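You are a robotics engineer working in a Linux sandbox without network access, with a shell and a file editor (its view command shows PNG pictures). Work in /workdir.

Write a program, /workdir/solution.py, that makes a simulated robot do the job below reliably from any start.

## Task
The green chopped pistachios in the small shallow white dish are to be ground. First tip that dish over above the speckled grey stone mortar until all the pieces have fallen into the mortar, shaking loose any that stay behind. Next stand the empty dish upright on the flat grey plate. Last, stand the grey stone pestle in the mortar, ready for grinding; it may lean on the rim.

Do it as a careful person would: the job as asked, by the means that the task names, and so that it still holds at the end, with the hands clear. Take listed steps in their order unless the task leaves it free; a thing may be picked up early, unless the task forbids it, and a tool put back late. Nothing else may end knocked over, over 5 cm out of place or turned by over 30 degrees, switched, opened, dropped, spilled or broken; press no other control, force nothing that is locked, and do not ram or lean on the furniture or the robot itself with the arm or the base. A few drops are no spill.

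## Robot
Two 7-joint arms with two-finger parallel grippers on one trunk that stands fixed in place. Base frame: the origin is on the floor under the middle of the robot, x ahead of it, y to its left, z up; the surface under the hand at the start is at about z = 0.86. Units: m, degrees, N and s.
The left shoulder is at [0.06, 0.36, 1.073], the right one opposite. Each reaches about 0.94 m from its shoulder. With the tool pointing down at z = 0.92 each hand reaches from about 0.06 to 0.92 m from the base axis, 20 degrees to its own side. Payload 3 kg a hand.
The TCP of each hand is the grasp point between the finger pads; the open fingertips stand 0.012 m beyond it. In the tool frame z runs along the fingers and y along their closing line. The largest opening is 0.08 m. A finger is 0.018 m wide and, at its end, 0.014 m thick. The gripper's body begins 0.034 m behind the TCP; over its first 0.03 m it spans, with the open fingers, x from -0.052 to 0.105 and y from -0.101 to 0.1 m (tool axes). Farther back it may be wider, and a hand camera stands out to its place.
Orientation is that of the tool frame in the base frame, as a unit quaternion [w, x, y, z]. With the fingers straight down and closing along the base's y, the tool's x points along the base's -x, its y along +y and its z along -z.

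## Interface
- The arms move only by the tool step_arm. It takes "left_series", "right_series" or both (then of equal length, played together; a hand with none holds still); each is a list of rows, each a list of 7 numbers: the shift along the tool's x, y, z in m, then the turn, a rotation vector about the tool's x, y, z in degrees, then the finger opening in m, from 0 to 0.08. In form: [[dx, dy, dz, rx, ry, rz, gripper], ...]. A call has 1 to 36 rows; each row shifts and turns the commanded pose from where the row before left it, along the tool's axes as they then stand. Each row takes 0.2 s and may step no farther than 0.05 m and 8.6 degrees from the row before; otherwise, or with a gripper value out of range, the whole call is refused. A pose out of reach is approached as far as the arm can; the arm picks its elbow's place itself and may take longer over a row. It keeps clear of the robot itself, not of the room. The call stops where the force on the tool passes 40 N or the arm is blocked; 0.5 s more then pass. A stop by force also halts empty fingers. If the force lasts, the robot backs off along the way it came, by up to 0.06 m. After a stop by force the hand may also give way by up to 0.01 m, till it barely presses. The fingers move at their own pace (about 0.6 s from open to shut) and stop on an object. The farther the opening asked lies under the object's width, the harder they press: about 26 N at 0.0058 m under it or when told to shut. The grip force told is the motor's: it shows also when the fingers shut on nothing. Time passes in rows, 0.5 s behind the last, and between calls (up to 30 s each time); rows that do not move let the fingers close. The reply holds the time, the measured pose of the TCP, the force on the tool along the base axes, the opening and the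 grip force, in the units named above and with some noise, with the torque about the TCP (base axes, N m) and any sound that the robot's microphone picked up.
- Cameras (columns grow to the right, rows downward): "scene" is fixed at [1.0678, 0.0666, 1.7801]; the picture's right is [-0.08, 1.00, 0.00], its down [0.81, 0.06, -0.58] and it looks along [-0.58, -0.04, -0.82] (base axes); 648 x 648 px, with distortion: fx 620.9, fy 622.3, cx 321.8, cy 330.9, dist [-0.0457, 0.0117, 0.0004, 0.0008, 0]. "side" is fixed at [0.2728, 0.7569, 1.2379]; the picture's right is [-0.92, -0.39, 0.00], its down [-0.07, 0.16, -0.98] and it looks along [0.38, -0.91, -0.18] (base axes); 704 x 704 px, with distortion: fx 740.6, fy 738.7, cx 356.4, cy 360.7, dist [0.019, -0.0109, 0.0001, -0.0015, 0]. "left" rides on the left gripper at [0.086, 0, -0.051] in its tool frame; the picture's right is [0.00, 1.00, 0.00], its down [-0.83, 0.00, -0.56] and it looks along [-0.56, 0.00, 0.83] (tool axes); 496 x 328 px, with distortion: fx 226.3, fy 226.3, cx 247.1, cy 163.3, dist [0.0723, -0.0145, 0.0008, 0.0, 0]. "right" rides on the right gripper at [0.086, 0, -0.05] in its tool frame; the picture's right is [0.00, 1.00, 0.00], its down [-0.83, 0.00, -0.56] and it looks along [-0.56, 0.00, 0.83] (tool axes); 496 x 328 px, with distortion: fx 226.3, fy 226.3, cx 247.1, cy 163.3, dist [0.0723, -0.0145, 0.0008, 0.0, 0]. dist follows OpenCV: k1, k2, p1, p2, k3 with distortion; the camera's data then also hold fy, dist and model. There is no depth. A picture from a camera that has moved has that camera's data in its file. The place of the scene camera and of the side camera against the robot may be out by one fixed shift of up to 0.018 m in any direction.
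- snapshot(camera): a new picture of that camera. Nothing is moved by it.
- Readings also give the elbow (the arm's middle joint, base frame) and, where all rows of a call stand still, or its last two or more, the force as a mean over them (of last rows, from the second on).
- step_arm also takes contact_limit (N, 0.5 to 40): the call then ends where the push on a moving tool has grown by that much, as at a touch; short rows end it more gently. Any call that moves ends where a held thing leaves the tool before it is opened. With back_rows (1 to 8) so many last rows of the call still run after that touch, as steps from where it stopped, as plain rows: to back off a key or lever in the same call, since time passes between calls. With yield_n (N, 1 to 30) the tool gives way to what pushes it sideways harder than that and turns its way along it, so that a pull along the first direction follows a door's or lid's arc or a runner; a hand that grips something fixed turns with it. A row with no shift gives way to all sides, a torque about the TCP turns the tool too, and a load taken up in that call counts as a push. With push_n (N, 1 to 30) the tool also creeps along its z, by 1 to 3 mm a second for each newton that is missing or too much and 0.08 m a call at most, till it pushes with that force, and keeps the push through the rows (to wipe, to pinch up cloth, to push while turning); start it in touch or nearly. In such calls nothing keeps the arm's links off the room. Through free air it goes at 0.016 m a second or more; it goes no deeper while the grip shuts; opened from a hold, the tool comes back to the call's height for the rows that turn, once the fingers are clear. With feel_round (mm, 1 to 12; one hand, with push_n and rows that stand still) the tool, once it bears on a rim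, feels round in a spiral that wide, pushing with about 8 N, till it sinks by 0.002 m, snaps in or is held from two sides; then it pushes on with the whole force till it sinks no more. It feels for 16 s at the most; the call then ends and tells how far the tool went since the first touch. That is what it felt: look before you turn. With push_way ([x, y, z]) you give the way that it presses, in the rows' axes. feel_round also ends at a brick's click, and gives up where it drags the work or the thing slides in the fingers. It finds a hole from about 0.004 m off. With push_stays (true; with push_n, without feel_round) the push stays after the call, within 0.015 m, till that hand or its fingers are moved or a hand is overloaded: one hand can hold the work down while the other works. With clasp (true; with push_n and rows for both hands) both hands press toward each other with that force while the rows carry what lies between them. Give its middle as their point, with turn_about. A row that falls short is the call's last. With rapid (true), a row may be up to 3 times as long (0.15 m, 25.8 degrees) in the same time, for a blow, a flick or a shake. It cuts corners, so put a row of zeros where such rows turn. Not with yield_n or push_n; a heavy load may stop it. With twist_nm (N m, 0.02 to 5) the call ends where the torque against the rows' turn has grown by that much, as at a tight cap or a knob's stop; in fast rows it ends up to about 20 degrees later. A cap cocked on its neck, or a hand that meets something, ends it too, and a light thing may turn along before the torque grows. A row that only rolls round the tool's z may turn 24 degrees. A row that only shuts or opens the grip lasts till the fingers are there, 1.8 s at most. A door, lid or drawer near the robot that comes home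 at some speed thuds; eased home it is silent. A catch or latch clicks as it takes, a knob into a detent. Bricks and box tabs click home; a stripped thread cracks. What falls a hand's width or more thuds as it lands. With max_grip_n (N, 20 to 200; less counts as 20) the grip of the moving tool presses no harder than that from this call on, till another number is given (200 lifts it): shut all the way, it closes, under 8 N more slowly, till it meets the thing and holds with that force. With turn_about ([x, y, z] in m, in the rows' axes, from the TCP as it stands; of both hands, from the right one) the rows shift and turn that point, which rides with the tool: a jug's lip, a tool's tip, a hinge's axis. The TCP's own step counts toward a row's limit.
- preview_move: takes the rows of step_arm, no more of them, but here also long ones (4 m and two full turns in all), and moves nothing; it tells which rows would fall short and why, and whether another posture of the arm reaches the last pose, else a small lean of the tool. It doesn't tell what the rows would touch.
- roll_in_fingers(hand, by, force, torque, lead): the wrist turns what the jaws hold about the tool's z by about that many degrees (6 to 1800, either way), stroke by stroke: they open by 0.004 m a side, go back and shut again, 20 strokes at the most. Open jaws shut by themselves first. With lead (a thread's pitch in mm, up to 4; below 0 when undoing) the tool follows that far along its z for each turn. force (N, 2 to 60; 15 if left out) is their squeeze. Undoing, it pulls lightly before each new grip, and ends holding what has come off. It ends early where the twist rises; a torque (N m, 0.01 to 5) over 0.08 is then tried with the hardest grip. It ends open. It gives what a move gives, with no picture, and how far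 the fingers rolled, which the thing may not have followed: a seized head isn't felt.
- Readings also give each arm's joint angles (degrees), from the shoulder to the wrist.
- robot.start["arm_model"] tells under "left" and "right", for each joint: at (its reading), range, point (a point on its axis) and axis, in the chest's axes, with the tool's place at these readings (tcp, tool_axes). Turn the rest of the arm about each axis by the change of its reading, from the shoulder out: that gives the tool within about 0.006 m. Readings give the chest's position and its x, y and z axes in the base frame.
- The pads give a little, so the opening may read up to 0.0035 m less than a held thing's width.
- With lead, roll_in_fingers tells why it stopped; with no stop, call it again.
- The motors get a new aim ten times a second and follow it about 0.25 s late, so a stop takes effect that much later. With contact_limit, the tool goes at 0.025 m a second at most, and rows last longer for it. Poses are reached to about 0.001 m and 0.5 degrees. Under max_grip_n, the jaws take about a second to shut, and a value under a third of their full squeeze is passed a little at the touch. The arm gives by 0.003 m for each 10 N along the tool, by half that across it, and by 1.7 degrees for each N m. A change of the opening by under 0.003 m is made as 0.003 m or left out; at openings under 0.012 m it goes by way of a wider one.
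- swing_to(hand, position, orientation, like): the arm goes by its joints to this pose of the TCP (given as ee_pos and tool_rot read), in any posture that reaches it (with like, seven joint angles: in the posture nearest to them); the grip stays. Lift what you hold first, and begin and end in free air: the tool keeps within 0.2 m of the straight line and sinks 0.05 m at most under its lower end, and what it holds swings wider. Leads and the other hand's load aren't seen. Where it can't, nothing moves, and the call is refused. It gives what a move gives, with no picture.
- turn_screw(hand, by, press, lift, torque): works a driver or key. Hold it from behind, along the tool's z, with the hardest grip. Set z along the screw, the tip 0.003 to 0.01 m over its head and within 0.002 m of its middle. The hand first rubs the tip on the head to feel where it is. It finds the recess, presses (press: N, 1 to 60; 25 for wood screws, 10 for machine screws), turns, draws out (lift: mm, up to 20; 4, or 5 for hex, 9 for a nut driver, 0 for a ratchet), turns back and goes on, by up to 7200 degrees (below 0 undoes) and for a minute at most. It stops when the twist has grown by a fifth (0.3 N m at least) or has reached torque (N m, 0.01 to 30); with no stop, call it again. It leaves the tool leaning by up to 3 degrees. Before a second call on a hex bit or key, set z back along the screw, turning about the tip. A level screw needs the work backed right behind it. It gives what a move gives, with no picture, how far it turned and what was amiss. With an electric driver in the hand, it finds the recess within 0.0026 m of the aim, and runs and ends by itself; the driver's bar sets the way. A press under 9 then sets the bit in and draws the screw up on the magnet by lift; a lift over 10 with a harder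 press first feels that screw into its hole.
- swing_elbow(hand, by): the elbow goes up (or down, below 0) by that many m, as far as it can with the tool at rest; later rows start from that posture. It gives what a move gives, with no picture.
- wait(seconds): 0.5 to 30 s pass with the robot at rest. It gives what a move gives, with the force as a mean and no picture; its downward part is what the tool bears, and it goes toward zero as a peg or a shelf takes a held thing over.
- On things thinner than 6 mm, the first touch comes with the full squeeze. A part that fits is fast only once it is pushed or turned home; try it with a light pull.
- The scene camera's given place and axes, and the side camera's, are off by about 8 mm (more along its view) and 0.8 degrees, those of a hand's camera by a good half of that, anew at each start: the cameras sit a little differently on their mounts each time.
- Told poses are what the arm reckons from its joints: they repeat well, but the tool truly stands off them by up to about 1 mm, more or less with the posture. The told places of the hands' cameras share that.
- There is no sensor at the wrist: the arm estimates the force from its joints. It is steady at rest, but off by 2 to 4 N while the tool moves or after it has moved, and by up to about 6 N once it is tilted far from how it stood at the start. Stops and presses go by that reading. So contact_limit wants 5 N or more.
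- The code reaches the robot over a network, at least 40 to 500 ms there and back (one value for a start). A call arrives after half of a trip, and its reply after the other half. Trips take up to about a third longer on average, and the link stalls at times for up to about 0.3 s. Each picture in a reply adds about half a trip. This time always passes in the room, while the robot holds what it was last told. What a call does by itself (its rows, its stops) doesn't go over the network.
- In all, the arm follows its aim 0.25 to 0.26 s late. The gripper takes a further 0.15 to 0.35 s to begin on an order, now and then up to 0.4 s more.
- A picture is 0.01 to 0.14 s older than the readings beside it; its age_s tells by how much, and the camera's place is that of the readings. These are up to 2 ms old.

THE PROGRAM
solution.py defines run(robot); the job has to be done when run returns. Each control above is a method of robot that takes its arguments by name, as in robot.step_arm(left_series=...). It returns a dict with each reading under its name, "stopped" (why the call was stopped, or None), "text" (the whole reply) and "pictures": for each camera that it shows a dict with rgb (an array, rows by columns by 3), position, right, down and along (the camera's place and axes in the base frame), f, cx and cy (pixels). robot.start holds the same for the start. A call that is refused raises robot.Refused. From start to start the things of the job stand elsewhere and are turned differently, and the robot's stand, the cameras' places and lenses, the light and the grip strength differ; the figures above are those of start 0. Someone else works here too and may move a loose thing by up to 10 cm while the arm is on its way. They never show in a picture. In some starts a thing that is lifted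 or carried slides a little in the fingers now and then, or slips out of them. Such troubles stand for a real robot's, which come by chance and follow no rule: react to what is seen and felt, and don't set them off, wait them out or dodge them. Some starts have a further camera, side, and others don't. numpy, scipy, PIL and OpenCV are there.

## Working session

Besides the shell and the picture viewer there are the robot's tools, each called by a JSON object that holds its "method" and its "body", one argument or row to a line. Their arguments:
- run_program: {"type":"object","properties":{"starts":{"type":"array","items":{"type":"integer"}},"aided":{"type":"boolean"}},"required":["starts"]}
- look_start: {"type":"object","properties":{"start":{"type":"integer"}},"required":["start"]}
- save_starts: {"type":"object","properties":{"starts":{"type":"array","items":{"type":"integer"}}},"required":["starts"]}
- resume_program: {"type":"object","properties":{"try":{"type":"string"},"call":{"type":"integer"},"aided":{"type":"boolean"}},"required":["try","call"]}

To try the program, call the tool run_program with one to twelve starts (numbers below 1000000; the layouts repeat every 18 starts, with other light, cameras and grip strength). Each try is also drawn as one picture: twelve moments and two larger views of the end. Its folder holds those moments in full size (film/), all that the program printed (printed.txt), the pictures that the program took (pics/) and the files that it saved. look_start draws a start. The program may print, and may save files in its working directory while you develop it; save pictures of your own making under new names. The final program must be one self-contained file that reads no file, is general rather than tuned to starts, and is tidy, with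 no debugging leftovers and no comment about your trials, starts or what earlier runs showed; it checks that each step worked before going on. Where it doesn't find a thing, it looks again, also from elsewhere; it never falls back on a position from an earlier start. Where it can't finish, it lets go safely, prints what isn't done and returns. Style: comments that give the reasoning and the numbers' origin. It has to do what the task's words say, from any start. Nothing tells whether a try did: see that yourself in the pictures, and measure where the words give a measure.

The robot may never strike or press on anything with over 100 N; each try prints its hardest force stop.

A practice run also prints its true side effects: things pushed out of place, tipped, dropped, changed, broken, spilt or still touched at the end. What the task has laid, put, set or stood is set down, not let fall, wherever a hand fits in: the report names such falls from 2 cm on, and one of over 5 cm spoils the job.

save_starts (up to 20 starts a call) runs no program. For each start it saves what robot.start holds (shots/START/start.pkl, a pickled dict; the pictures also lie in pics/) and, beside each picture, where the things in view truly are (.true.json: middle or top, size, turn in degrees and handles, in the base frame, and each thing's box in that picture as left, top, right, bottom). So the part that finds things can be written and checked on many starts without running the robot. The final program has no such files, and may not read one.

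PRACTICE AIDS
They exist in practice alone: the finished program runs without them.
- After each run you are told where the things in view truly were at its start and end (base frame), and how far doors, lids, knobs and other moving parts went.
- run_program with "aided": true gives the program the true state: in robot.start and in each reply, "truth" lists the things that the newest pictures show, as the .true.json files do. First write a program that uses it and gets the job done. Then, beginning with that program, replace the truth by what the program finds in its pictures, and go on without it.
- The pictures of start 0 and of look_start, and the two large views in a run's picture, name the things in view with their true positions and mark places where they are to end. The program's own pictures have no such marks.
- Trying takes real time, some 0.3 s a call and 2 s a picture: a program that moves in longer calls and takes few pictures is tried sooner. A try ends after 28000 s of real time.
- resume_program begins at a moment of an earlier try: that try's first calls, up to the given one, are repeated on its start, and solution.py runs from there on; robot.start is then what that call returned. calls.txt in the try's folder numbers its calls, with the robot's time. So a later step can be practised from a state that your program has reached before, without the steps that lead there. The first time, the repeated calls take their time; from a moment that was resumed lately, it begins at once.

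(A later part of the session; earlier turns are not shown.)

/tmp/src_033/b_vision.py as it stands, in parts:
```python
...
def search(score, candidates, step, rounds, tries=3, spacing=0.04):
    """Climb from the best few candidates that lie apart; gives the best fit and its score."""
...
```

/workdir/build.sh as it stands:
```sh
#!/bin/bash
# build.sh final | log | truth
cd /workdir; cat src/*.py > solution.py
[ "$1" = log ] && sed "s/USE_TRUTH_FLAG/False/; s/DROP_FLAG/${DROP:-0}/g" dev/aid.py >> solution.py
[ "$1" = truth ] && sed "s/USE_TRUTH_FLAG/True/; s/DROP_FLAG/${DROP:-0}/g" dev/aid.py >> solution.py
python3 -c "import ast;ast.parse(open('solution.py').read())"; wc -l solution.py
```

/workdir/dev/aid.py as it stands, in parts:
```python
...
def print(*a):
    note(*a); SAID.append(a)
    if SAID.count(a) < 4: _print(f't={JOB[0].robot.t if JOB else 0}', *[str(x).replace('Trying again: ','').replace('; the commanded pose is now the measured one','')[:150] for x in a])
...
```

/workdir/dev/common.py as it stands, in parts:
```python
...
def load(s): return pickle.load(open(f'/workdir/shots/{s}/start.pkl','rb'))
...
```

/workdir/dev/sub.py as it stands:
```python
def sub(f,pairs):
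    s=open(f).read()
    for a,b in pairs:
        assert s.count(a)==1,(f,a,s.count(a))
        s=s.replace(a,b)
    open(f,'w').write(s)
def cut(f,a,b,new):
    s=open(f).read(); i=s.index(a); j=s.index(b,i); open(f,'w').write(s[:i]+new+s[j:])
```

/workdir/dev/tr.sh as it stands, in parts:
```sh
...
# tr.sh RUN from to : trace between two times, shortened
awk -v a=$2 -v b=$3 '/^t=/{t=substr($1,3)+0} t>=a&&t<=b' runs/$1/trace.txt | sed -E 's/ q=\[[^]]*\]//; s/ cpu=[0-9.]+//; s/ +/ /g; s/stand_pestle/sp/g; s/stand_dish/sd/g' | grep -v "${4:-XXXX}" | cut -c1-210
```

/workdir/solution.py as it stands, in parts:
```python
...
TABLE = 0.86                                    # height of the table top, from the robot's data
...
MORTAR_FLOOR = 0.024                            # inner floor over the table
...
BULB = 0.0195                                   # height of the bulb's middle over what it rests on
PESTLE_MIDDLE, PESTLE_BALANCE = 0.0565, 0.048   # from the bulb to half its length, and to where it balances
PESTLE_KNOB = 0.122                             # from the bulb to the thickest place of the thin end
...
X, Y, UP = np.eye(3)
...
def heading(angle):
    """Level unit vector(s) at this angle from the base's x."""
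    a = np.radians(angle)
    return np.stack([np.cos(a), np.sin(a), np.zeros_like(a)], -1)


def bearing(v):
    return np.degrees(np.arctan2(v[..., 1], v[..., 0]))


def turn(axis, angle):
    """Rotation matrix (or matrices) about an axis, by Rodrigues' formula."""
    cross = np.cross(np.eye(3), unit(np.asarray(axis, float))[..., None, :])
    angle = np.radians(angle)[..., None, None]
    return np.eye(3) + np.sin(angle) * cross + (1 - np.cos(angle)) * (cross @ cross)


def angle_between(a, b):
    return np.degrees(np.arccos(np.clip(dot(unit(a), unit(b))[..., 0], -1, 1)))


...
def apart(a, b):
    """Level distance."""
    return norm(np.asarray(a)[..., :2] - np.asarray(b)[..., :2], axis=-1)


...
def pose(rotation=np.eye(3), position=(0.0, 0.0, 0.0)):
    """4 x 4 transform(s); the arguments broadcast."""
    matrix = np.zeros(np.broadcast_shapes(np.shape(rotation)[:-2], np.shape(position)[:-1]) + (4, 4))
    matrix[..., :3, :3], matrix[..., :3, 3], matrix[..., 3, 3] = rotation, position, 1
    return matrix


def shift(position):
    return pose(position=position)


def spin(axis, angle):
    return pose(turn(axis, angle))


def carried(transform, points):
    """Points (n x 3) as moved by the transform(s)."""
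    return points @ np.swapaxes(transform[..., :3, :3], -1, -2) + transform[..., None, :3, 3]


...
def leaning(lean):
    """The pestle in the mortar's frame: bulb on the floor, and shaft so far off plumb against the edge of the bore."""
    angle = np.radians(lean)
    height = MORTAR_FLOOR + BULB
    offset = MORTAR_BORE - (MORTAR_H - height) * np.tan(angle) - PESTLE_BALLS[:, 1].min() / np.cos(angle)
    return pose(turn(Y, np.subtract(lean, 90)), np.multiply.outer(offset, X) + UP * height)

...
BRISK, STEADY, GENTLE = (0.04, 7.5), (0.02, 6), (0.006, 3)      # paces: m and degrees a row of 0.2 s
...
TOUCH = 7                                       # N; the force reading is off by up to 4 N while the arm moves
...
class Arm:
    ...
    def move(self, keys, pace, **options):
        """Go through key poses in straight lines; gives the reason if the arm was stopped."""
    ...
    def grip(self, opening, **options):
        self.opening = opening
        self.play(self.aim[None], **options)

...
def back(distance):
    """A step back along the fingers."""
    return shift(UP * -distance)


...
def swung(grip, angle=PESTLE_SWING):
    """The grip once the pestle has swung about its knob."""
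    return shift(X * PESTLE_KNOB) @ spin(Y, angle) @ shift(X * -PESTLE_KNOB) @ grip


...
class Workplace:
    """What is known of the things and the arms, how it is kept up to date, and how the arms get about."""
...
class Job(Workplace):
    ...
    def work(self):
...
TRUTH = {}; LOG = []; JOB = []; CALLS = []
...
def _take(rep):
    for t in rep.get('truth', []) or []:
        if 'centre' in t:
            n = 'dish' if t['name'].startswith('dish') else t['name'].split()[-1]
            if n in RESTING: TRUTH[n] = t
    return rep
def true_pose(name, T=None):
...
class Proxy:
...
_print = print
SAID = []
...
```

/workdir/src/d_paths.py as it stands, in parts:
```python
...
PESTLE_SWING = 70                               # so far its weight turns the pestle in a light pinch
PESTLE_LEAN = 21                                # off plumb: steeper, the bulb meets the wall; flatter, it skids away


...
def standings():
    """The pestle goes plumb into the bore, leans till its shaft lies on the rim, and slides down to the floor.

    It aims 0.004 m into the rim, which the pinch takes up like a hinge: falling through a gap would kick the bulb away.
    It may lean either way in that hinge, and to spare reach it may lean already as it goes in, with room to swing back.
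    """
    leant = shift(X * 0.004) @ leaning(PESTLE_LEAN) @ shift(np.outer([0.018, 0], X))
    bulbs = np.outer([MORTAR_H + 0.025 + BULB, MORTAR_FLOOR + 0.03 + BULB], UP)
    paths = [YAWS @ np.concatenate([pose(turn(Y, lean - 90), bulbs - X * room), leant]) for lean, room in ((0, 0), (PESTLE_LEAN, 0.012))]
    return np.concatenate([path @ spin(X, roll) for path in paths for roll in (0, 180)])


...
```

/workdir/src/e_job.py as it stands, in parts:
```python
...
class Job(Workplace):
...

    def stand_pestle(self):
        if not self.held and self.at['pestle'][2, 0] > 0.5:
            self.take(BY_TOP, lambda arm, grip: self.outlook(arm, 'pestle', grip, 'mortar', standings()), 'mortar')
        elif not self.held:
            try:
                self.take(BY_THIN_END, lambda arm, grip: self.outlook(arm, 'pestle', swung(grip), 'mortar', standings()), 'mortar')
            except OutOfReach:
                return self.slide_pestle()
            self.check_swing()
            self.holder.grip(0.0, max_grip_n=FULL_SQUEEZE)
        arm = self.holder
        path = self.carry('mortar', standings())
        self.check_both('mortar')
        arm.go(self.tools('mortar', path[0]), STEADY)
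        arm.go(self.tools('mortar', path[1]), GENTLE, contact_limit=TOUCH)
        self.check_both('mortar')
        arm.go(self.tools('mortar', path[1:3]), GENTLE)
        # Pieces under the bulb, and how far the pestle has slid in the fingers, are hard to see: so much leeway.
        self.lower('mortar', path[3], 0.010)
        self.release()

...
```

```bash
cd /workdir; for s in 81 82; do grep -nE 'stand_pestle|held pestle|find pestle' runs/034_start$s/trace.txt | sed -E 's/ q=\[[^]]*\]//; s/ cpu=[0-9.]+//; s/ +/ /g; s/stand_pestle/sp/g' | tail -19 | cut -c1-200; echo; done
```

```text
54:t=75.5 l take<sp n=5 p=[0.5202, 0.3153, 0.9143] w=0.056 G=0.1 F=[1.8, 0.6, 0.9] 
55: find pestle #20 left q=1.43 err=[-3.9 -0.4 -1.9] p=[0.583 0.395 0.88 ]
56:t=76.7 l take<sp n=1 p=[0.5165, 0.3126, 0.9143] w=0.056 G=0.0 F=[2.3, 0.8, -0.9] 
57:t=78.8 l take<sp n=7 p=[0.5104, 0.3055, 0.8757] w=0.056 G=0.1 F=[2.1, 1.9, -0.8] 
58:t=80.2 l grip<take<sp n=1 p=[0.5105, 0.3054, 0.876] w=0.0272 G=20.8 F=[2.7, 1.7, -0.5] 
59:t=88.0 l take<sp n=36 p=[0.5833, 0.3962, 1.0192] w=0.0272 G=20.8 F=[0.9, -0.5, -2.4] held err=[7. 8.1 2.4] tilt=103 
60:t=88.8 l take<sp n=1 p=[0.587, 0.3996, 1.0208] w=0.0272 G=21.5 F=[0.3, 0.7, -2.6] held err=[6.9 8.2 2.3] tilt=105 
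61: held pestle #21 q=1.00 err=[8.3 9.9 2.3] moved=[-3.4 0. -2.5]
62:t=89.8 l grip<sp n=1 p=[0.587, 0.3998, 1.0207] w=0.0272 G=21.3 F=[0.2, 0.6, -2.3] held err=[ 8.3 10.1 2.2] tilt=105 
63:t=94.9 l set_out<carry<sp n=22 p=[0.539, 0.0406, 1.115] w=0.0272 G=21.0 F=[-0.8, 1.1, -2.7] held err=[7.3 7.7 1.7] tilt=105 
66:t=96.5 l sp n=1 p=[0.5447, 0.0457, 1.1143] w=0.0272 G=21.4 F=[0.0, 0.7, -3.2] held err=[8. 7.7 2. ] tilt=105 
67:t=99.5 l sp n=11 p=[0.5441, 0.0448, 1.0542] w=0.0272 G=21.1 F=[1.7, 1.6, -2.9] held err=[7.4 7.9 1.9] tilt=105 
70:t=103.5 l sp n=13 p=[0.5936, 0.0942, 1.0309] w=0.0272 G=21.1 F=[-2.5, 1.1, -3.3] held err=[3.4 3.2 1.6] tilt=121 
71:t=105.5 l lower<sp n=5 p=[0.5903, 0.0906, 1.0065] w=0.0272 G=21.2 F=[-0.6, 2.1, -2.7] held err=[ 7.3 7.7 -2. ] tilt=126 stopped in row 5 (left hand): the force on the tool changed by as much as was
72:t=106.7 l grip<release<sp n=1 p=[0.5903, 0.0906, 1.0067] w=0.0564 G=0.0 F=[-0.1, 1.3, -0.4] 
73:t=108.3 l release<sp n=5 p=[0.6204, 0.1204, 1.0333] w=0.0564 G=0.0 F=[1.1, 1.5, -0.5] 
74:t=109.5 l release<sp n=3 p=[0.62, 0.121, 1.0913] w=0.0564 G=0.0 F=[-0.9, 1.8, -1.5] 
75: find pestle #26 left q=2.13 err=[5.3 2.3 3.1] p=[0.527 0.027 0.904]
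81: find pestle #33 right q=1.30 err=[ -3.1 -14. -0.2] p=[0.518 0.008 0.904]

66:t=104.9 l take<sp n=5 p=[0.6693, 0.113, 0.9155] w=0.0561 G=0.0 F=[0.3, 0.5, 0.8] 
67: find pestle #24 left q=1.26 err=[ 0.2 1.6 -1.9] p=[0.719 0.219 0.88 ]
68:t=106.3 l take<sp n=1 p=[0.6705, 0.1125, 0.9153] w=0.0561 G=0.1 F=[0.4, 1.0, 1.4] 
69:t=108.6 l take<sp n=7 p=[0.6706, 0.114, 0.8752] w=0.0561 G=0.0 F=[-0.2, 0.3, 0.3] 
70:t=111.0 l grip<take<sp n=1 p=[0.6706, 0.114, 0.8756] w=0.0274 G=19.3 F=[-0.3, 0.1, 0.2] 
71:t=118.9 l take<sp n=36 p=[0.7195, 0.2191, 1.0183] w=0.0274 G=19.9 F=[-1.1, -1.7, -3.1] held err=[ 4.5 9.3 -0.5] tilt=99 
72:t=119.8 l take<sp n=1 p=[0.7216, 0.2233, 1.0199] w=0.0274 G=20.1 F=[-0.7, -2.1, -3.8] held err=[ 4.4 9.1 -1.6] tilt=102 
73: held pestle #25 q=1.00 err=[-2.4 -3.3 -0.2] moved=[-24.7 0. 6.2]
74:t=121.4 l grip<sp n=1 p=[0.7218, 0.2237, 1.0197] w=0.0274 G=38.6 F=[-0.7, -2.0, -4.1] held err=[-1.9 -3.3 -0.3] tilt=102 
75:t=125.1 l set_out<carry<sp n=13 p=[0.5486, -0.0055, 1.1168] w=0.0274 G=38.7 F=[0.1, -0.9, -3.1] held err=[-2.3 -2.8 -0.2] tilt=90 
77:t=126.7 l sp n=1 p=[0.5471, -0.0042, 1.1165] w=0.0274 G=38.5 F=[0.2, -0.5, -3.6] held err=[-2.2 -2.2 -0.5] tilt=89 
78:t=129.7 l sp n=11 p=[0.5476, -0.0038, 1.0558] w=0.0274 G=38.7 F=[-0.9, -1.4, -4.6] held err=[-1.7 -2.8 -1.2] tilt=89 
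80:t=134.0 l sp n=14 p=[0.5125, -0.0646, 1.0374] w=0.0274 G=38.6 F=[3.1, 1.1, -1.7] held err=[-2.7 -3.5 -2.6] tilt=67 
81:t=135.9 l lower<sp n=5 p=[0.5148, -0.0601, 1.0169] w=0.0274 G=38.2 F=[0.6, -0.2, -2.5] held err=[-3.3 -5.1 -3.2] tilt=65 stopped in row 5 (left hand): the force on the tool changed by as much as wa
82:t=137.1 l grip<release<sp n=1 p=[0.515, -0.0601, 1.017] w=0.0563 G=0.1 F=[0.5, -0.3, -0.4] 
83:t=138.8 l release<sp n=5 p=[0.5088, -0.0702, 1.0661] w=0.0563 G=0.0 F=[1.8, 0.3, 0.1] 
84:t=139.9 l release<sp n=2 p=[0.509, -0.07, 1.095] w=0.0563 G=0.0 F=[1.2, 0.7, 0.7] 
85: find pestle #30 left q=1.74 err=[ -6.3 -17.2 14.3] p=[ 0.534 -0.031 0.904]
91: find pestle #36 left q=2.24 err=[ 5.5 32.4 -4.6] p=[ 0.542 -0.037 0.904]
```

View /workdir/runs/034_start81/film.png

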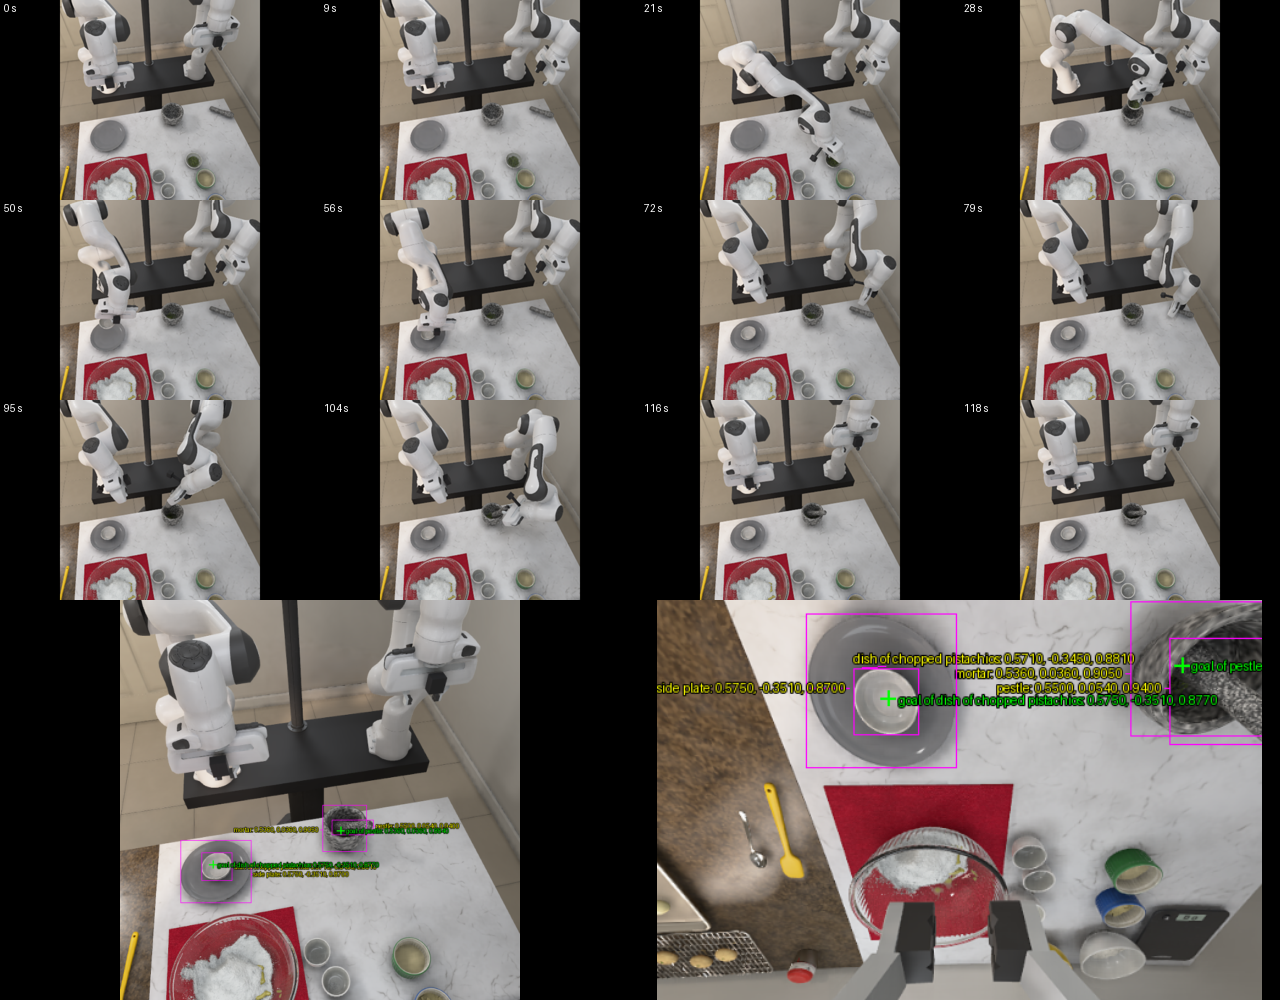

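```bash
cd /workdir; export OMP_NUM_THREADS=1; cat > dev/sk.py <<'EOF'
import re, glob, sys, pickle, numpy as np
for r in [r for p in sys.argv[1:] for r in sorted(glob.glob(f'runs/{p}*'))]:
    try: T = open(r + '/trace.txt').read().split('\n')
    except: continue
    low = [i for i, l in enumerate(T) if 'lower<stand_pestle' in l]
    if not low: continue
    i = low[-1]; l = T[i]; prev = [x for x in T[:i] if x.startswith('t=')][-1]
    L = pickle.load(open(r + '/log.pkl', 'rb')); t = L[-1]['truth']
    m = np.array(t['mortar']['centre']); c = np.array(t['pestle']['centre'])
    fin = np.degrees(np.arccos(min((c[2] - .9035) / .0565, 1)))
    g = lambda k, s: re.search(k + r'=(\[[^]]*\]|[-\d.]+)', s).group(1)
    p = np.array(eval(g(' p', l))); p0 = np.array(eval(g(' p', prev)))
    d = (p - m)[:2]; u = d / np.linalg.norm(d); F = np.array(eval(g('F', l))) - np.array(eval(g('F', prev)))
    e = np.array(g('err', l)[1:-1].split(), float)
    print(r[5:].replace('_start', 's'), 'lean', abs(90 - int(g('tilt', prev))), abs(90 - int(g('tilt', l))), 'tcp r %.0f z %.0f' % (1e3 * np.linalg.norm(d), 1e3 * (p[2] - .86)), 'G', g('G', l),
          'err r %.0f t %.0f z %.0f' % (e[:2] @ u, e[1] * u[0] - e[0] * u[1], e[2]), 'dF r %.1f z %.1f' % (F[:2] @ u, F[2]), 'stop' if 'stopped' in l else '', '-> %.0f' % fin, 'SKID' if fin > 33 else '')
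EOF
python dev/sk.py 024 025 026 027 028 029 034
```

```text
024s1 lean 4 4 tcp r 23 z 162 G 44.2 err r 0 t -1 z -1 dF r -0.2 z 2.8 stop -> 44 SKID
024s12 lean 12 12 tcp r 41 z 166 G 37.7 err r -0 t 1 z 0 dF r -0.6 z 1.1 stop -> 44 SKID
024s13 lean 2 2 tcp r 41 z 164 G 32.5 err r 0 t 3 z -0 dF r 1.1 z 0.4 stop -> 24 
024s14 lean 12 12 tcp r 44 z 157 G 37.9 err r 0 t 1 z 0 dF r -2.2 z 2.5 stop -> 22 
024s15 lean 10 11 tcp r 38 z 168 G 27.7 err r 0 t -1 z 1 dF r -0.2 z -1.9 stop -> 15 
024s17 lean 12 12 tcp r 41 z 164 G 39.1 err r -0 t -1 z -1 dF r -0.0 z -1.0 stop -> 19 
024s7 lean 12 12 tcp r 42 z 165 G 41.2 err r -1 t -0 z 0 dF r 1.0 z 0.9 stop -> 15 
024s9 lean 9 9 tcp r 35 z 167 G 24.6 err r 0 t -0 z 0 dF r 0.6 z 1.2 stop -> 15 
025s54 lean 5 5 tcp r 13 z 167 G 21.6 err r 2 t 0 z -7 dF r -1.5 z 3.4 stop -> 15 
025s55 lean 11 4 tcp r 11 z 160 G 21.5 err r -0 t 0 z -10 dF r 0.3 z 0.2  -> 44 SKID
025s56 lean 1 1 tcp r 12 z 167 G 37.5 err r 7 t 0 z 3 dF r 0.7 z 2.3 stop -> 24 
025s57 lean 5 5 tcp r 10 z 166 G 38.5 err r 1 t -0 z 2 dF r 0.2 z 1.8 stop -> 15 
025s58 lean 3 3 tcp r 5 z 167 G 44.1 err r 5 t -2 z 14 dF r 0.7 z 2.5 stop -> 46 SKID
026s59 lean 3 2 tcp r 13 z 165 G 31.9 err r 0 t 0 z 0 dF r -0.4 z 1.5 stop -> 44 SKID
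026s60 lean 3 3 tcp r 11 z 169 G 23.4 err r 4 t 2 z 4 dF r -0.7 z 2.3 stop -> 22 
026s61 lean 2 2 tcp r 10 z 167 G 31.7 err r 1 t 0 z 3 dF r 0.1 z 0.7 stop -> 15 
026s62 lean 3 3 tcp r 10 z 164 G 18.3 err r -2 t -1 z -1 dF r -0.2 z 0.7 stop -> 19 
026s63 lean 2 3 tcp r 15 z 168 G 40.3 err r -0 t 2 z 4 dF r -0.5 z 1.0 stop -> 19 
026s64 lean 3 3 tcp r 12 z 169 G 33.6 err r 2 t -0 z 4 dF r 0.5 z 1.9 stop -> 22 
026s65 lean 1 1 tcp r 13 z 171 G 29.1 err r 8 t 0 z 6 dF r -0.1 z 1.9 stop -> 22 
027s59 lean 17 18 tcp r 52 z 161 G 31.7 err r 6 t 1 z -2 dF r 0.7 z 1.8 stop -> 22 
027s66 lean 16 17 tcp r 54 z 165 G 21.7 err r 8 t 0 z 2 dF r 0.5 z 2.3 stop -> 19 
027s67 lean 19 21 tcp r 53 z 158 G 37.0 err r 6 t -1 z -5 dF r 2.1 z -0.6 stop -> 19 
027s68 lean 7 7 tcp r 53 z 166 G 29.5 err r 6 t -2 z 3 dF r 0.3 z 1.4 stop -> 46 SKID
027s69 lean 16 18 tcp r 56 z 163 G 44.1 err r 10 t 1 z 1 dF r 3.2 z 1.6 stop -> 19 
027s70 lean 9 9 tcp r 55 z 161 G 22.3 err r 6 t -2 z -0 dF r 2.2 z -0.6 stop -> 48 SKID
027s71 lean 19 21 tcp r 55 z 159 G 20.3 err r 7 t 1 z -4 dF r 1.7 z 0.7 stop -> 22 
028s65 lean 23 24 tcp r 71 z 153 G 28.4 err r -0 t 0 z -2 dF r 2.8 z -0.5 stop -> 27 
028s68 lean 25 26 tcp r 73 z 156 G 29.8 err r 3 t -0 z 2 dF r 0.7 z 1.0 stop -> 24 
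028s69 lean 14 15 tcp r 72 z 149 G 44.1 err r 5 t 1 z -6 dF r 0.6 z 1.8 stop -> 22 
028s70 lean 24 24 tcp r 75 z 159 G 21.9 err r 5 t 1 z 6 dF r 2.0 z 0.7 stop -> 27 
028s72 lean 23 25 tcp r 61 z 158 G 21.6 err r 9 t -1 z -2 dF r 2.0 z -0.1 stop -> 22 
028s73 lean 25 26 tcp r 73 z 154 G 33.9 err r 3 t 1 z 0 dF r 0.6 z 0.7 stop -> 24 
028s74 lean 21 22 tcp r 61 z 162 G 33.9 err r 9 t -1 z 2 dF r 2.4 z 1.7 stop -> 22 
028s75 lean 24 26 tcp r 71 z 151 G 30.5 err r 0 t 0 z -3 dF r 1.3 z 0.4 stop -> 27 
029s76 lean 19 20 tcp r 73 z 156 G 27.9 err r 7 t -0 z 2 dF r 3.2 z -0.1 stop -> 22 
029s77 lean 14 16 tcp r 62 z 161 G 38.6 err r 9 t -2 z 0 dF r 3.4 z 1.2 stop -> 22 
029s78 lean 25 27 tcp r 61 z 161 G 26.9 err r 5 t 1 z 3 dF r 2.3 z 1.0 stop -> 27 
029s79 lean 28 31 tcp r 60 z 156 G 26.7 err r 4 t 0 z -0 dF r 0.7 z 1.9 stop -> 48 SKID
034s56 lean 22 23 tcp r 60 z 160 G 37.5 err r 7 t 0 z 0 dF r 2.3 z -0.2 stop -> 22 
034s65 lean 4 4 tcp r 71 z 152 G 29.0 err r 2 t 2 z -5 dF r 2.1 z 1.2 stop -> 19 
034s7 lean 25 27 tcp r 74 z 157 G 40.1 err r 3 t 0 z 4 dF r 0.8 z 1.2 stop -> 27 
034s70 lean 9 10 tcp r 73 z 154 G 21.9 err r 4 t -2 z 1 dF r 2.2 z 2.1 stop -> 27 
034s78 lean 20 21 tcp r 62 z 162 G 26.6 err r 10 t 0 z 1 dF r 2.4 z 2.1 stop -> 22 
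034s80 lean 21 22 tcp r 59 z 162 G 41.3 err r 6 t -0 z 1 dF r 0.5 z 1.0 stop -> 22 
034s81 lean 31 36 tcp r 77 z 146 G 21.2 err r 11 t 0 z -2 dF r 2.0 z 0.6 stop -> 50 SKID
034s82 lean 23 25 tcp r 58 z 157 G 38.2 err r 6 t -0 z -3 dF r 2.3 z -0.8 stop -> 44 SKID
```

```bash
cd /workdir; sed -n 215,414p src/b_vision.py
```

```text
    side = unit(np.cross(sight, axis) + 1e-6)
    angle = np.linspace(0.05, 2 * np.pi + 0.05, count, endpoint=False)[:, None]
    normals = np.cos(angle) * side + np.sin(angle) * np.cross(side, sight)
    for _ in range(2):
        # The outline in each direction is the ring that reaches out farthest; the second pass adds perspective.
        radial = normals - axis * dot(normals, axis)
        ring = rings[np.argmax(norm(radial, axis=-1, keepdims=True) * rings[:, 0] + dot(normals, axis) * rings[:, 1], -1)]
        points = origin + unit(radial) * ring[..., :1] + axis * ring[..., 1:]
        ray = unit(points - view.eye)
        normals = unit(normals - ray * dot(normals, ray))
    middle = points.mean(1, keepdims=True)
    return points, normals, middle + (points - middle) * np.resize([0.8, 0.6, 0.8, 0.3], count)[:, None]


def mortar_outline(view, xy, count):
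    return round_outline(view, shift(on_table(xy)), MORTAR_RINGS, count)


def find_mortar(view, near):
    def edges(xy, coarse):
        """The outline but for the foot, which is lost in shadow, and the edge of the dark bore."""
        points, normals, _ = mortar_outline(view, xy, 72)
        seen, rise = step_across(view, points, normals, 0.004 * coarse + 0.001, view.even)
        outline = np.tanh(rise / 0.15) * seen * (points[..., 2] > TABLE + 0.05)
        points, normals = circle(view, on_table(xy, MORTAR_H), UP, 0.0525, 72)
        seen, rise = step_across(view, points, normals, 0.004 * coarse + 0.001, view.even)
        on_rim = view.sample(points + 0.005 * normals, view.stone)[1]
        return np.mean(outline + 0.6 * on_rim * np.tanh(rise / 0.15) * seen, 1)

    xy, _ = search(lambda xy, coarse: stone_evidence(view, *mortar_outline(view, xy, 36), 0.005 * coarse), places(0.016, near), (0.008, 0.008), 2)
    xy, edge = search(edges, places(0.004, xy, 0.048), (0.002, 0.002), 4, spacing=0.01)
    return shift(on_table(xy)), min(stone_score(view, *mortar_outline(view, xy[None], 36), 0.003)[0] / 0.42, edge / 0.18)


def find_plate(view, near):
    def edges(xy, coarse):
        """Toward the camera the plate's shadow may be darker than the plate."""
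        points, normals = circle(view, on_table(xy, PLATE_H), UP, PLATE_R, 90)
        seen, rise = step_across(view, points, normals, 0.002 * coarse + 0.001, view.light)
        return view.share(np.tanh(np.where(normals[..., 2] < -0.3, np.abs(rise) / 2, rise) / 0.06), seen)

    def filling(xy, coarse):
        """An evenly grey disc, darker than the marble beyond its shadow."""
        centres = on_table(xy, PLATE_H)
        points, normals = circle(view, centres, UP, PLATE_R, 36)
        seen, grey, inner = view.sample(points - (points - centres[:, None]) * np.resize([0.1, 0.1, 0.4], 36)[:, None], view.grey, view.light)
        shade = np.sum(inner * seen, 1, keepdims=True) / np.maximum(seen.sum(1, keepdims=True), 1)
        even = view.share(ramp(np.abs(inner - shade), 0.35, 0.15) * grey, seen)
        seen, grey, outer = view.sample(points + normals * 0.016, view.grey, view.light)
        return even * view.share(ramp(outer - shade, 0.1, 0.25) * grey, seen)

    xy, _ = search(filling, places(0.012, near), (0.006, 0.006), 1)
    xy, edge = search(edges, places(0.003, xy, 0.036), (0.002, 0.002), 4, tries=1)
    return shift(on_table(xy)), filling(xy[None], 0.4)[0] * edge / 0.36


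def pestle_outline(view, poses):
    """Points and normals of the pestle's outline, and points inside it."""
    balls = carried(poses, np.outer(PESTLE_BALLS[:, 0], X))
    side = unit(np.cross(poses[:, None, :3, 0], balls - view.eye))
    lengthwise = unit(np.cross(balls - view.eye, side))
    angle = np.radians(np.linspace(-65, 65, 7))[:, None]
    thick_cap = np.sin(angle) * side[:, :1] - np.cos(angle) * lengthwise[:, :1]
    thin_cap = np.sin(angle) * side[:, -1:] + np.cos(angle) * lengthwise[:, -1:]
    normals = np.concatenate([side, -side, thick_cap, thin_cap], 1)
    ball = list(range(len(PESTLE_BALLS))) * 2 + [0] * len(angle) + [-1] * len(angle)
    spokes = normals * PESTLE_BALLS[ball, 1:]
    return balls[:, ball] + spokes, normals, balls[:, ball] + 0.45 * spokes


def pestle_evidence(view, poses, coarse):
    return stone_evidence(view, *pestle_outline(view, poses), 0.003 * coarse)


def pestle_score(view, poses):
    return stone_score(view, *pestle_outline(view, poses), 0.002) / 0.7


def find_pestle(view, near, last, on_end):
    """The pestle on the table.  Its bulb is blunt, so once it has been raised it may also stand there on end."""
    def lying(fits):
        return pose(turn(UP, fits[:, 2]), on_table(fits)) @ RESTING['pestle']

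    def upright(fits):
        return pose(turn(Y, -90), on_table(fits, BULB))

    def rate(poses):
        return lambda fits, coarse: pestle_evidence(view, poses(fits), coarse)

    spots = places(0.008, near)
    seen, stone = view.sample(on_table(spots, BULB), view.stone)
    spots = spots[seen & (stone > 0.4)]
    if not len(spots):
        return pose(), 0.0
    angles, step = np.arange(0.0, 180, 12), (0.004, 0.004, 5)
    fit, _ = search(rate(lying), np.column_stack([np.repeat(spots, len(angles), 0), np.tile(angles, len(spots))]), step, 2)
    poses = lying(np.array([climb(rate(lying), fit + [0, 0, about], step, 4)[0] for about in (0, 180)]))
    if on_end:
        poses = np.concatenate([poses, upright(search(rate(upright), spots, step[:2], 4)[0][None])])
    # Its shadow may pass for the bulb; so if both ends fit about alike, it is taken to point as it last did.
    best = np.argmax(pestle_evidence(view, poses, 1 / 8) + 0.025 * poses[:, :3, 0] @ last[:3, 0])
    return poses[best], pestle_score(view, poses)[best]


def find_pestle_in_mortar(view, mortar):
    """The pestle leaning in the mortar.  The end that sticks out helps to place it, but is no proof, since a pestle
    that lies behind the mortar looks the same.  The proof is the light shaft against the dark bore."""
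    outside = view.without([hull('mortar', mortar)], 0.15)
    inside = view.through(carried(mortar, heading(np.arange(0.0, 360, 10)) * MORTAR_BORE + UP * MORTAR_H), 0.25)
    light = blur(view.raw, max(0.002 / view.pixel(mortar[:3, 3] + UP * MORTAR_H)[0], 0.8))

    def poses(fits):
        return mortar @ spin(UP, fits[:, 0]) @ leaning(fits[:, 1].clip(5, 52))

    def against_bore(poses):
        balls = carried(poses, np.outer(PESTLE_BALLS[:, 0], X))
        side = unit(np.cross(poses[:, None, :3, 0], balls - view.eye)) * PESTLE_BALLS[:, 1:]
        seen, level = inside.sample(balls + np.multiply.outer([-1.4, -0.5, 0.5, 1.4], side), light)
        return inside.share(np.minimum(level[1] - level[0], level[2] - level[3]).clip(-0.8, 0.8), seen.all(0))

    fit, _ = search(lambda fits, coarse: pestle_evidence(outside, poses(fits), coarse) + 0.8 * against_bore(poses(fits)),
                    lattice(np.arange(0.0, 360, 8), np.arange(8.0, 53, 4)), (4, 2), 3, spacing=20)
    return poses(fit[None])[0], against_bore(poses(fit[None]))[0] / 0.35


def find_dish(view, near, filled, base):
    """The upright dish, standing so high over the table.  Bowls have rims too, but no pistachios in them."""
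    def heap(xy, _):
        seen, green = view.sample(on_table(xy, base + 0.011)[:, None] + 0.026 * SCATTER, view.green)
        seen_round, grey = view.sample(on_table(xy, base + DISH_H)[:, None] + heading(np.arange(0.0, 360, 20)) * 0.046, view.grey)
        return view.share(green, seen) * view.share(grey, seen_round)

    def rim(xy, coarse):
        """A line that is brighter than both the shaded inner wall and what lies outside."""
        centres = on_table(xy, base + DISH_H)
        points, normals = circle(view, centres, UP, DISH_R - 0.0006, 48)
        seen, inner, outer = across(view, points, normals, 0.002 * coarse + 0.0025 + view.pixel(points), view.light)
        _, crest, grey = view.sample(points, view.light, view.grey)
        line = view.share((np.tanh((crest - inner) / 0.05) + np.tanh((crest - outer) / 0.05)) / 2 * grey, seen)
        if filled:
            return line
        seen, inside, grey = view.sample(centres[:, None] + 0.033 * SCATTER, view.light, view.grey)
        return line * view.share(ramp(np.abs(inside - np.median(crest, 1, keepdims=True)), 0.45, 0.3) * grey, seen)

    if not filled:
        xy, line = search(rim, places(0.003, near), (0.001, 0.001), 3, spacing=0.006)
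        return shift(on_table(xy, base + DISH_H)), line / 0.38
    xy, green = search(heap, places(0.01, near), (0.005, 0.005), 2)
    xy, line = search(rim, places(0.002, xy, 0.024), (0.001, 0.001), 3, spacing=0.006)
    return shift(on_table(xy, base + DISH_H)), min(green / 0.4, line / 0.3)


def fit_held_dish(view, tool, as_taken):
    """The dish's pose in the tool frame: it may have slid along or across the pads, or tilted about the pinch."""
    def poses(fits):
        return shift(fits[:, :2] @ [X, UP]) @ spin(Y, fits[:, 2]) @ as_taken

    def edges(fits, coarse):
        """The outline, against any background, and the rim's edge over the darker inside."""
        placed, width = tool @ poses(fits), 0.001 * coarse + 0.0006
        seen, rise = step_across(view, *round_outline(view, placed, DISH_RINGS, 60)[:2], width, view.light)
        outline = np.mean(np.tanh(np.abs(rise) / 0.1) * seen, 1)
        seen, rise = step_across(view, *circle(view, placed[:, :3, 3], placed[:, :3, 2], DISH_R - 0.002, 60), width, view.light)
        return outline + np.mean(np.tanh(rise / 0.1) * seen, 1) - 0.015 * np.abs(fits[:, 2])

    guesses = lattice(np.linspace(-0.008, 0.008, 9), np.linspace(-0.004, 0.012, 11), [-6, 0, 6])
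    return poses(search(edges, guesses, (0.001, 0.001, 2), 3, spacing=0.002)[0][None])[0]


def fit_held_pestle(view, tool, as_taken):
    """The pestle's pose in the tool frame: it may have swung more or less than planned, though rarely by much."""
    angles = np.arange(-66.0, 31, 2)
    poses = as_taken @ shift(X * PESTLE_KNOB) @ spin(Y, -angles) @ shift(X * -PESTLE_KNOB)
    return poses[np.argmax(pestle_evidence(view, tool @ poses, 0.4) + 0.7 * pestle_score(view, tool @ poses) - 0.1 * np.sqrt(np.abs(angles) / 5))]


def green_area(view, dish):
    """How much pistachio colour shows through the dish's rim, in square mm."""
    inside = view.through(carried(dish, heading(np.arange(0.0, 360, 10)) * (DISH_R - 0.002)), 1)
    return np.sum(view.green * inside.clear) * (1000 * view.pixel(dish[:3, 3])[0]) ** 2


def camera_shift(view, tool, opening):
    """How far a hand's camera sits off its told place, in tool axes, from where it sees the dark finger pads.

    The pads are 0.1 m from the lens, so they show a shift well, and the camera's small turn hardly matters.
    """
    x, tip, back, thick = PAD
    edges = [((x, 0.003, tip), (x, thick - 0.001, tip), (1, 0, 1)), ((-x, 0.003, back), (-x, thick - 0.001, back), (-1, 0, -1)),
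             ((x, thick, tip), (x, thick, back), (0, 1, 0)), ((x, thick, back), (-x, thick, back), (0, 1, 0))]
    points = np.concatenate([np.linspace(a, b, 9)[1:-1] for a, b, _ in edges]) + [0, opening / 2, 0]
    normals = np.repeat([unit(np.array(n, float)) for _, _, n in edges], 7, 0)
    points = carried(tool, np.concatenate([points, points * [1, -1, 1]]))
    normals = np.concatenate([normals, normals * [1, -1, 1]]) @ tool[:3, :3].T

    def score(shifts, coarse):
        seen, inner, outer = across(view, points - (shifts @ tool[:3, :3].T)[:, None], normals, 0.002 * coarse, view.light)
        return view.share(np.tanh((outer - inner) / 0.5), seen)

    return search(score, lattice(*[np.arange(-0.012, 0.0121, 0.002)] * 3), (0.001,) * 3, 4, spacing=0.004)[0]
```

```bash
cd /workdir; cat > dev/exp_lean.py <<'EOF'

def run(robot):
    TRUTH.clear(); LOG.clear(); CALLS.clear(); JOB.clear(); SAID.clear()
    robot = Proxy(robot); job = Job(robot); out = []; got = {}
    Workplace.find = lambda self, name, view, near: (true_pose(name), 1.0) if name in TRUTH else (np.eye(4), 0.)
    _carry = job.carry
    def carry(goal, paths):
        got['path'] = _carry(goal, paths); return got['path']
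    job.carry = carry
    class Stop(Exception): pass
    _lower = job.lower
    def lower(goal, place, leeway):
        if job.held == 'pestle': raise Stop
        _lower(goal, place, leeway)
    job.lower = lower
    try: job.work()
    except Stop: pass
    a = job.holder; M = true_pose('mortar'); last = got['path'][-1]
    yaw = bearing(last[:3, 0]); roll = 0 if (inv(spin(UP, yaw)) @ last)[1, 1] > 0 else 180
    def state():
        t = TRUTH['pestle']; c = np.array(t['centre']); h = np.array(t['handles'][0])
        return np.r_[1e3 * apart(c, M[:3, 3]), 1e3 * (c[2] - TABLE), bearing(c - M[:3, 3]) - yaw, angle_between(h - c, UP)]
    def place(lean, give): return M @ spin(UP, yaw) @ leaning(lean) @ shift(np.outer([0.018, 0], X)) @ swung(np.eye(4), -give) @ spin(X, roll) @ inv(job.as_taken)
    rng = np.random.default_rng(1)
    try:
        for k in range(N):
            lean = LEANS[k % len(LEANS)]
            mid = M @ spin(UP, yaw) @ pose(turn(Y, -90), UP * (MORTAR_FLOOR + 0.03 + BULB)) @ spin(X, roll) @ inv(job.as_taken)
            p = place(lean, GIVE)
            a.move([mid, p[0]], GENTLE)
            a.move(shift(UP * -0.010) @ p[1], GENTLE, contact_limit=TOUCH)
            if a.width < .02: _print('lost', k); break
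            s0 = state(); z = (a.pose - p[1])[2, 3]
            a.grip(.056); s1 = state()
            a.move(a.aim @ back(.05), (.01, 3)); _take(robot.wait(seconds=1.5)); s2 = state()
            out.append(np.r_[lean, 1e3 * z, s0, s1, s2])
            # take it again where it is
            est = np.interp(s2[1], [80, 84, 90, 94, 96, 98], [50, 44, 35, 26, 22, 16])
            c = np.array(TRUTH['pestle']['centre']); R = spin(UP, yaw + s2[2]) @ leaning(est); R[:3, 3] = c - R[:3, 0] * PESTLE_MIDDLE
            give = max(est - 25, 0)
            tool = R @ swung(np.eye(4), -give) @ spin(X, roll) @ inv(job.as_taken)
            a.move([tool @ back(.04), tool], (.01, 4), contact_limit=12); a.grip(0.0, max_grip_n=20 if give else 200)
            if a.width < .02: _print('missed', k, np.round(s2)); break
            a.move(shift(R[:3, 0] * .025) @ tool, GENTLE)
            if give:   # let the wall turn it back to plumb
                a.move([mid, shift(heading(yaw) * -0.02) @ mid, mid], GENTLE); a.grip(0.0, max_grip_n=200)
    finally:
        out = np.array(out); pickle.dump(out, open('leans.pkl', 'wb'))
        for L in sorted(set(LEANS)): _print(L, np.round(out[out[:, 0] == L][:, 11]).astype(int).tolist())
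EOF
./build.sh log; (echo 'N=36; LEANS=[23,17,29,20,26,14]; GIVE=12'; cat dev/exp_lean.py) >> solution.py
python - <<'EOF'
import glob
for f in sorted(glob.glob('src/*.py')): exec(open(f).read())
p = leaning(23) @ swung(np.eye(4), -12)
print(angle_between(p[:3,0], UP), carried(p, X[None]*PESTLE_KNOB), carried(leaning(23), X[None]*PESTLE_KNOB))
EOF
```

```text
1611 solution.py
10.999999999999993 [[0.06226525 0.         0.15580159]] [[0.06226525 0.         0.15580159]]
```

{"method": "run_program", "body": {
  "starts": [82,81,79],
  "aided": true
}}

```text
start 82: the program ran to its end; ended at 829 s after 383 calls; force stops 0; side effects: pestle is still touched; picture: runs/035_start82/film.png
truly, at the start (base frame, m): dish of chopped pistachios middle [0.922, 0.275, 0.875], turned -134.0 degrees; mortar middle [0.543, -0.009, 0.905], turned 126.0 degrees; side plate middle [0.572, -0.285, 0.87], turned -156.0 degrees; pestle middle [0.694, 0.042, 0.879], turned 91.0 degrees; mortar top [0.543, -0.009, 0.884], turned 126.0 degrees
truly, at the end (base frame, m): dish of chopped pistachios middle [0.574, -0.285, 0.881], turned 164.0 degrees; mortar middle [0.544, -0.009, 0.905], turned 126.0 degrees; side plate middle [0.572, -0.285, 0.87], turned -156.0 degrees; pestle middle [0.574, 0.025, 0.98], turned -131.0 degrees; pinch bowl middle [0.863, -0.111, 0.881], turned -90.0 degrees; ramekin of semolina middle [0.92, 0.11, 0.883], turned -90.0 degrees; fluted ramekin middle [0.937, -0.08, 0.879], turned -90.0 degrees; mixing bowl middle [0.9, -0.3, 0.919], turned -90.0 degrees
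truly, parts that move: kitchen scale tare button slides from 0 (shut) to 2 (open) mm: -0 at the start, -0 to -0 on the way, -0 at the end
14 [97, 97, 98, 97, 98, 97]
17 [97, 97, 98, 97, 97, 97]
20 [97, 97, 97, 97, 97, 97]
23 [95, 96, 96, 96, 96, 96]
26 [95, 95, 94, 95, 95, 95]
29 [93, 94, 94, 94, 94, 94]

start 81: the program ran to its end; ended at 792 s after 374 calls; force stops 0; side effects: pestle is still touched; picture: runs/035_start81/film.png
truly, at the start (base frame, m): dish of chopped pistachios middle [0.818, 0.084, 0.875], turned 0.0 degrees; mortar middle [0.536, 0.036, 0.905], turned 77.0 degrees; side plate middle [0.575, -0.351, 0.87], turned 24.0 degrees; pestle middle [0.551, 0.351, 0.879], turned 52.0 degrees; mortar top [0.536, 0.036, 0.884], turned 77.0 degrees
truly, at the end (base frame, m): dish of chopped pistachios middle [0.575, -0.35, 0.881], turned -89.0 degrees; mortar middle [0.536, 0.036, 0.905], turned 76.0 degrees; side plate middle [0.575, -0.351, 0.87], turned 24.0 degrees; pestle middle [0.568, 0.07, 0.982], turned -135.0 degrees; mortar top [0.536, 0.036, 0.884], turned 76.0 degrees; utensil drawer middle [0.663, -0.04, 0.742], slid to 0.0 (shut 0.0, open 0.34); ramekin of semolina middle [0.92, 0.11, 0.883], turned -90.0 degrees; pinch bowl middle [0.863, -0.111, 0.881], turned -90.0 degrees; fluted ramekin middle [0.937, -0.08, 0.879], turned -90.0 degrees
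truly, parts that move: utensil drawer slides from 0 (shut) to 340 (open) mm: 0 at the start, 0 to 0 on the way, 0 at the end; kitchen scale tare button slides from 0 (shut) to 2 (open) mm: -0 at the start, -0 to -0 on the way, -0 at the end; linen drawer slides from 0 (shut) to 340 (open) mm: 0 at the start, 0 to 0 on the way, 0 at the end
14 [80, 94, 97, 97, 97, 97]
17 [81, 94, 97, 97, 97, 97]
20 [97, 96, 97, 96, 97, 97]
23 [94, 97, 95, 96, 96, 96]
26 [95, 95, 95, 95, 95, 95]
29 [92, 93, 94, 94, 94, 94]

start 79: the program ran to its end; ended at 374 s after 184 calls; force stops 0; side effects: none; picture: runs/035_start79/film.png
truly, at the start (base frame, m): dish of chopped pistachios middle [0.764, 0.158, 0.875], turned 7.0 degrees; mortar middle [0.6, 0.083, 0.905], turned 178.0 degrees; side plate middle [0.593, -0.269, 0.87], turned 72.0 degrees; pestle middle [0.859, 0.324, 0.879], turned 24.0 degrees; mortar top [0.6, 0.083, 0.884], turned 178.0 degrees
truly, at the end (base frame, m): dish of chopped pistachios middle [0.594, -0.269, 0.881], turned 81.0 degrees; mortar middle [0.6, 0.083, 0.905], turned 178.0 degrees; side plate middle [0.593, -0.269, 0.87], turned 72.0 degrees; pestle middle [0.586, 0.069, 0.943], turned 40.0 degrees; mortar top [0.6, 0.083, 0.884], turned 178.0 degrees; ramekin of semolina middle [0.92, 0.11, 0.883], turned -90.0 degrees; pinch bowl middle [0.863, -0.111, 0.881], turned -90.0 degrees; fluted ramekin middle [0.937, -0.08, 0.879], turned -90.0 degrees; ramekin of gram flour middle [1.04, 0.12, 0.883], turned -90.0 degrees; mixing bowl middle [0.9, -0.3, 0.919], turned -90.0 degrees; small bowl middle [1.031, -0.105, 0.888], turned -90.0 degrees
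truly, parts that move: kitchen scale tare button slides from 0 (shut) to 2 (open) mm: -0 at the start, -0 to -0 on the way, -0 at the end; utensil drawer slides from 0 (shut) to 340 (open) mm: 0 at the start, 0 to 0 on the way, 0 at the end
lost 12
14 [97, 97]
17 [81, 97]
20 [97, 97]
23 [95, 96]
26 [95, 95]
29 [94, 94]
```

```bash
cd /workdir; python - <<'EOF'
import pickle, numpy as np
np.set_printoptions(linewidth=200, suppress=True)
for s in (82, 81, 79):
    o = pickle.load(open(f'runs/035_start{s}/leans.pkl', 'rb')); print(s)
    print(np.round(o[:12]).astype(int))
EOF
```

```text
82
[[23  3 40 95  1 19 40 95  1 19 40 95  1 19]
 [17  0 40 97  0 12 41 97  0 11 41 97  0 11]
 [29  1 40 93  1 22 40 93  1 22 40 93  1 22]
 [20  2 41 97  0 14 41 97  0 14 41 97  0 14]
 [26  2 40 95  1 19 40 95  1 19 40 95  1 19]
 [14  0 39 98  1  8 41 97  2 11 41 97  2 11]
 [23  2 40 96  1 16 40 96  1 16 40 96  1 16]
 [17  1 40 98  1 11 40 97  1 11 40 97  1 11]
 [29  2 40 94  1 22 40 94  1 21 40 94  1 22]
 [20  1 41 97  0 12 41 97  0 12 41 97  0 12]
 [26  2 41 95  0 18 41 95  0 18 41 95  0 18]
 [14  1 39 98  1  8 41 97  0 12 41 97  0 12]]
81
[[23  4 40 95  0 16 40 94  1 19 40 94  1 19]
 [17  1 39 98 -1 11 23 81  5 44 23 81  5 44]
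 [29  1 39 92 -1 23 39 92 -1 25 39 92 -1 25]
 [20  1 41 97  0 12 41 97  0 12 41 97  0 12]
 [26  2 40 95 -1 18 40 95 -1 18 40 95 -1 18]
 [14  1 38 98 -2  9 23 80  4 43 23 80  4 44]
 [23  1 40 97 -1 14 40 97 -1 14 40 97 -1 14]
 [17  2 40 98 -1 10 40 94  0 22 40 94  0 22]
 [29  1 39 93 -1 23 40 93  0 22 40 93  0 22]
 [20  1 40 96 -2 15 40 96 -2 15 40 96 -2 15]
 [26  1 40 95  1 18 40 95  1 18 40 95  1 18]
 [14  0 38 98  0  8 40 94  1 21 40 94  1 21]]
79
[[ 23   3  40  95   0  18  40  95   0  18  40  95   0  18]
 [ 17   1  40  98  -2  11  24  81 -11  43  24  81 -11  43]
 [ 29   2  40  94  -2  21  40  94  -2  21  40  94  -2  21]
 [ 20   1  41  97   1  11  41  97   1  11  41  97   1  13]
 [ 26   2  40  95   0  18  40  95   0  18  40  95   0  18]
 [ 14   1  38  98  -1   8  41  97  -2  13  41  97  -2  13]
 [ 23   1  40  96   0  16  40  96   0  16  40  96   0  16]
 [ 17   1  39  98  -1  11  40  97   0  10  40  97   0  10]
 [ 29   3  40  94   0  19  40  94   0  19  40  94   0  19]
 [ 20   0  39  97   0  13  40  97   0  13  40  97   0  13]
 [ 26   2  41  95  -2  19  41  95  -2  19  41  95  -2  19]
 [ 14   0  38  98   0   8  40  97   0  11  40  97   0  11]]
```

```bash
cd /workdir
python - <<'EOF'
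exec(open('dev/sub.py').read())
sub('src/d_paths.py', [
("PESTLE_LEAN = 21                                # off plumb: steeper, the bulb meets the wall; flatter, it skids away\n",
 "PESTLE_LEAN = 25                                # off plumb: under 20 the bulb slides off the wall, over 30 it skids away\n"
 "SWING_ERROR = 12                                # the swing is seen no better than this\n"),
('''    It aims 0.004 m into the rim, which the pinch takes up like a hinge: falling through a gap would kick the bulb away.
    It may lean either way in that hinge, and to spare reach it may lean already as it goes in, with room to swing back.
    """
    leant = shift(X * 0.004) @ leaning(PESTLE_LEAN) @ shift(np.outer([0.018, 0], X))
''', '''    The hand leans less than that, and the rim turns the pestle the rest of the way in the pinch: so no gap is left,
    through which it would fall and kick the bulb away.  It may lean either way in that hinge, and to spare reach it
    may lean already as it goes in, with room to swing back.
    """
    leant = leaning(PESTLE_LEAN) @ shift(np.outer([0.018, 0], X)) @ swung(pose(), -SWING_ERROR)
''')])
EOF
./build.sh final
```

```text
1508 solution.py
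```

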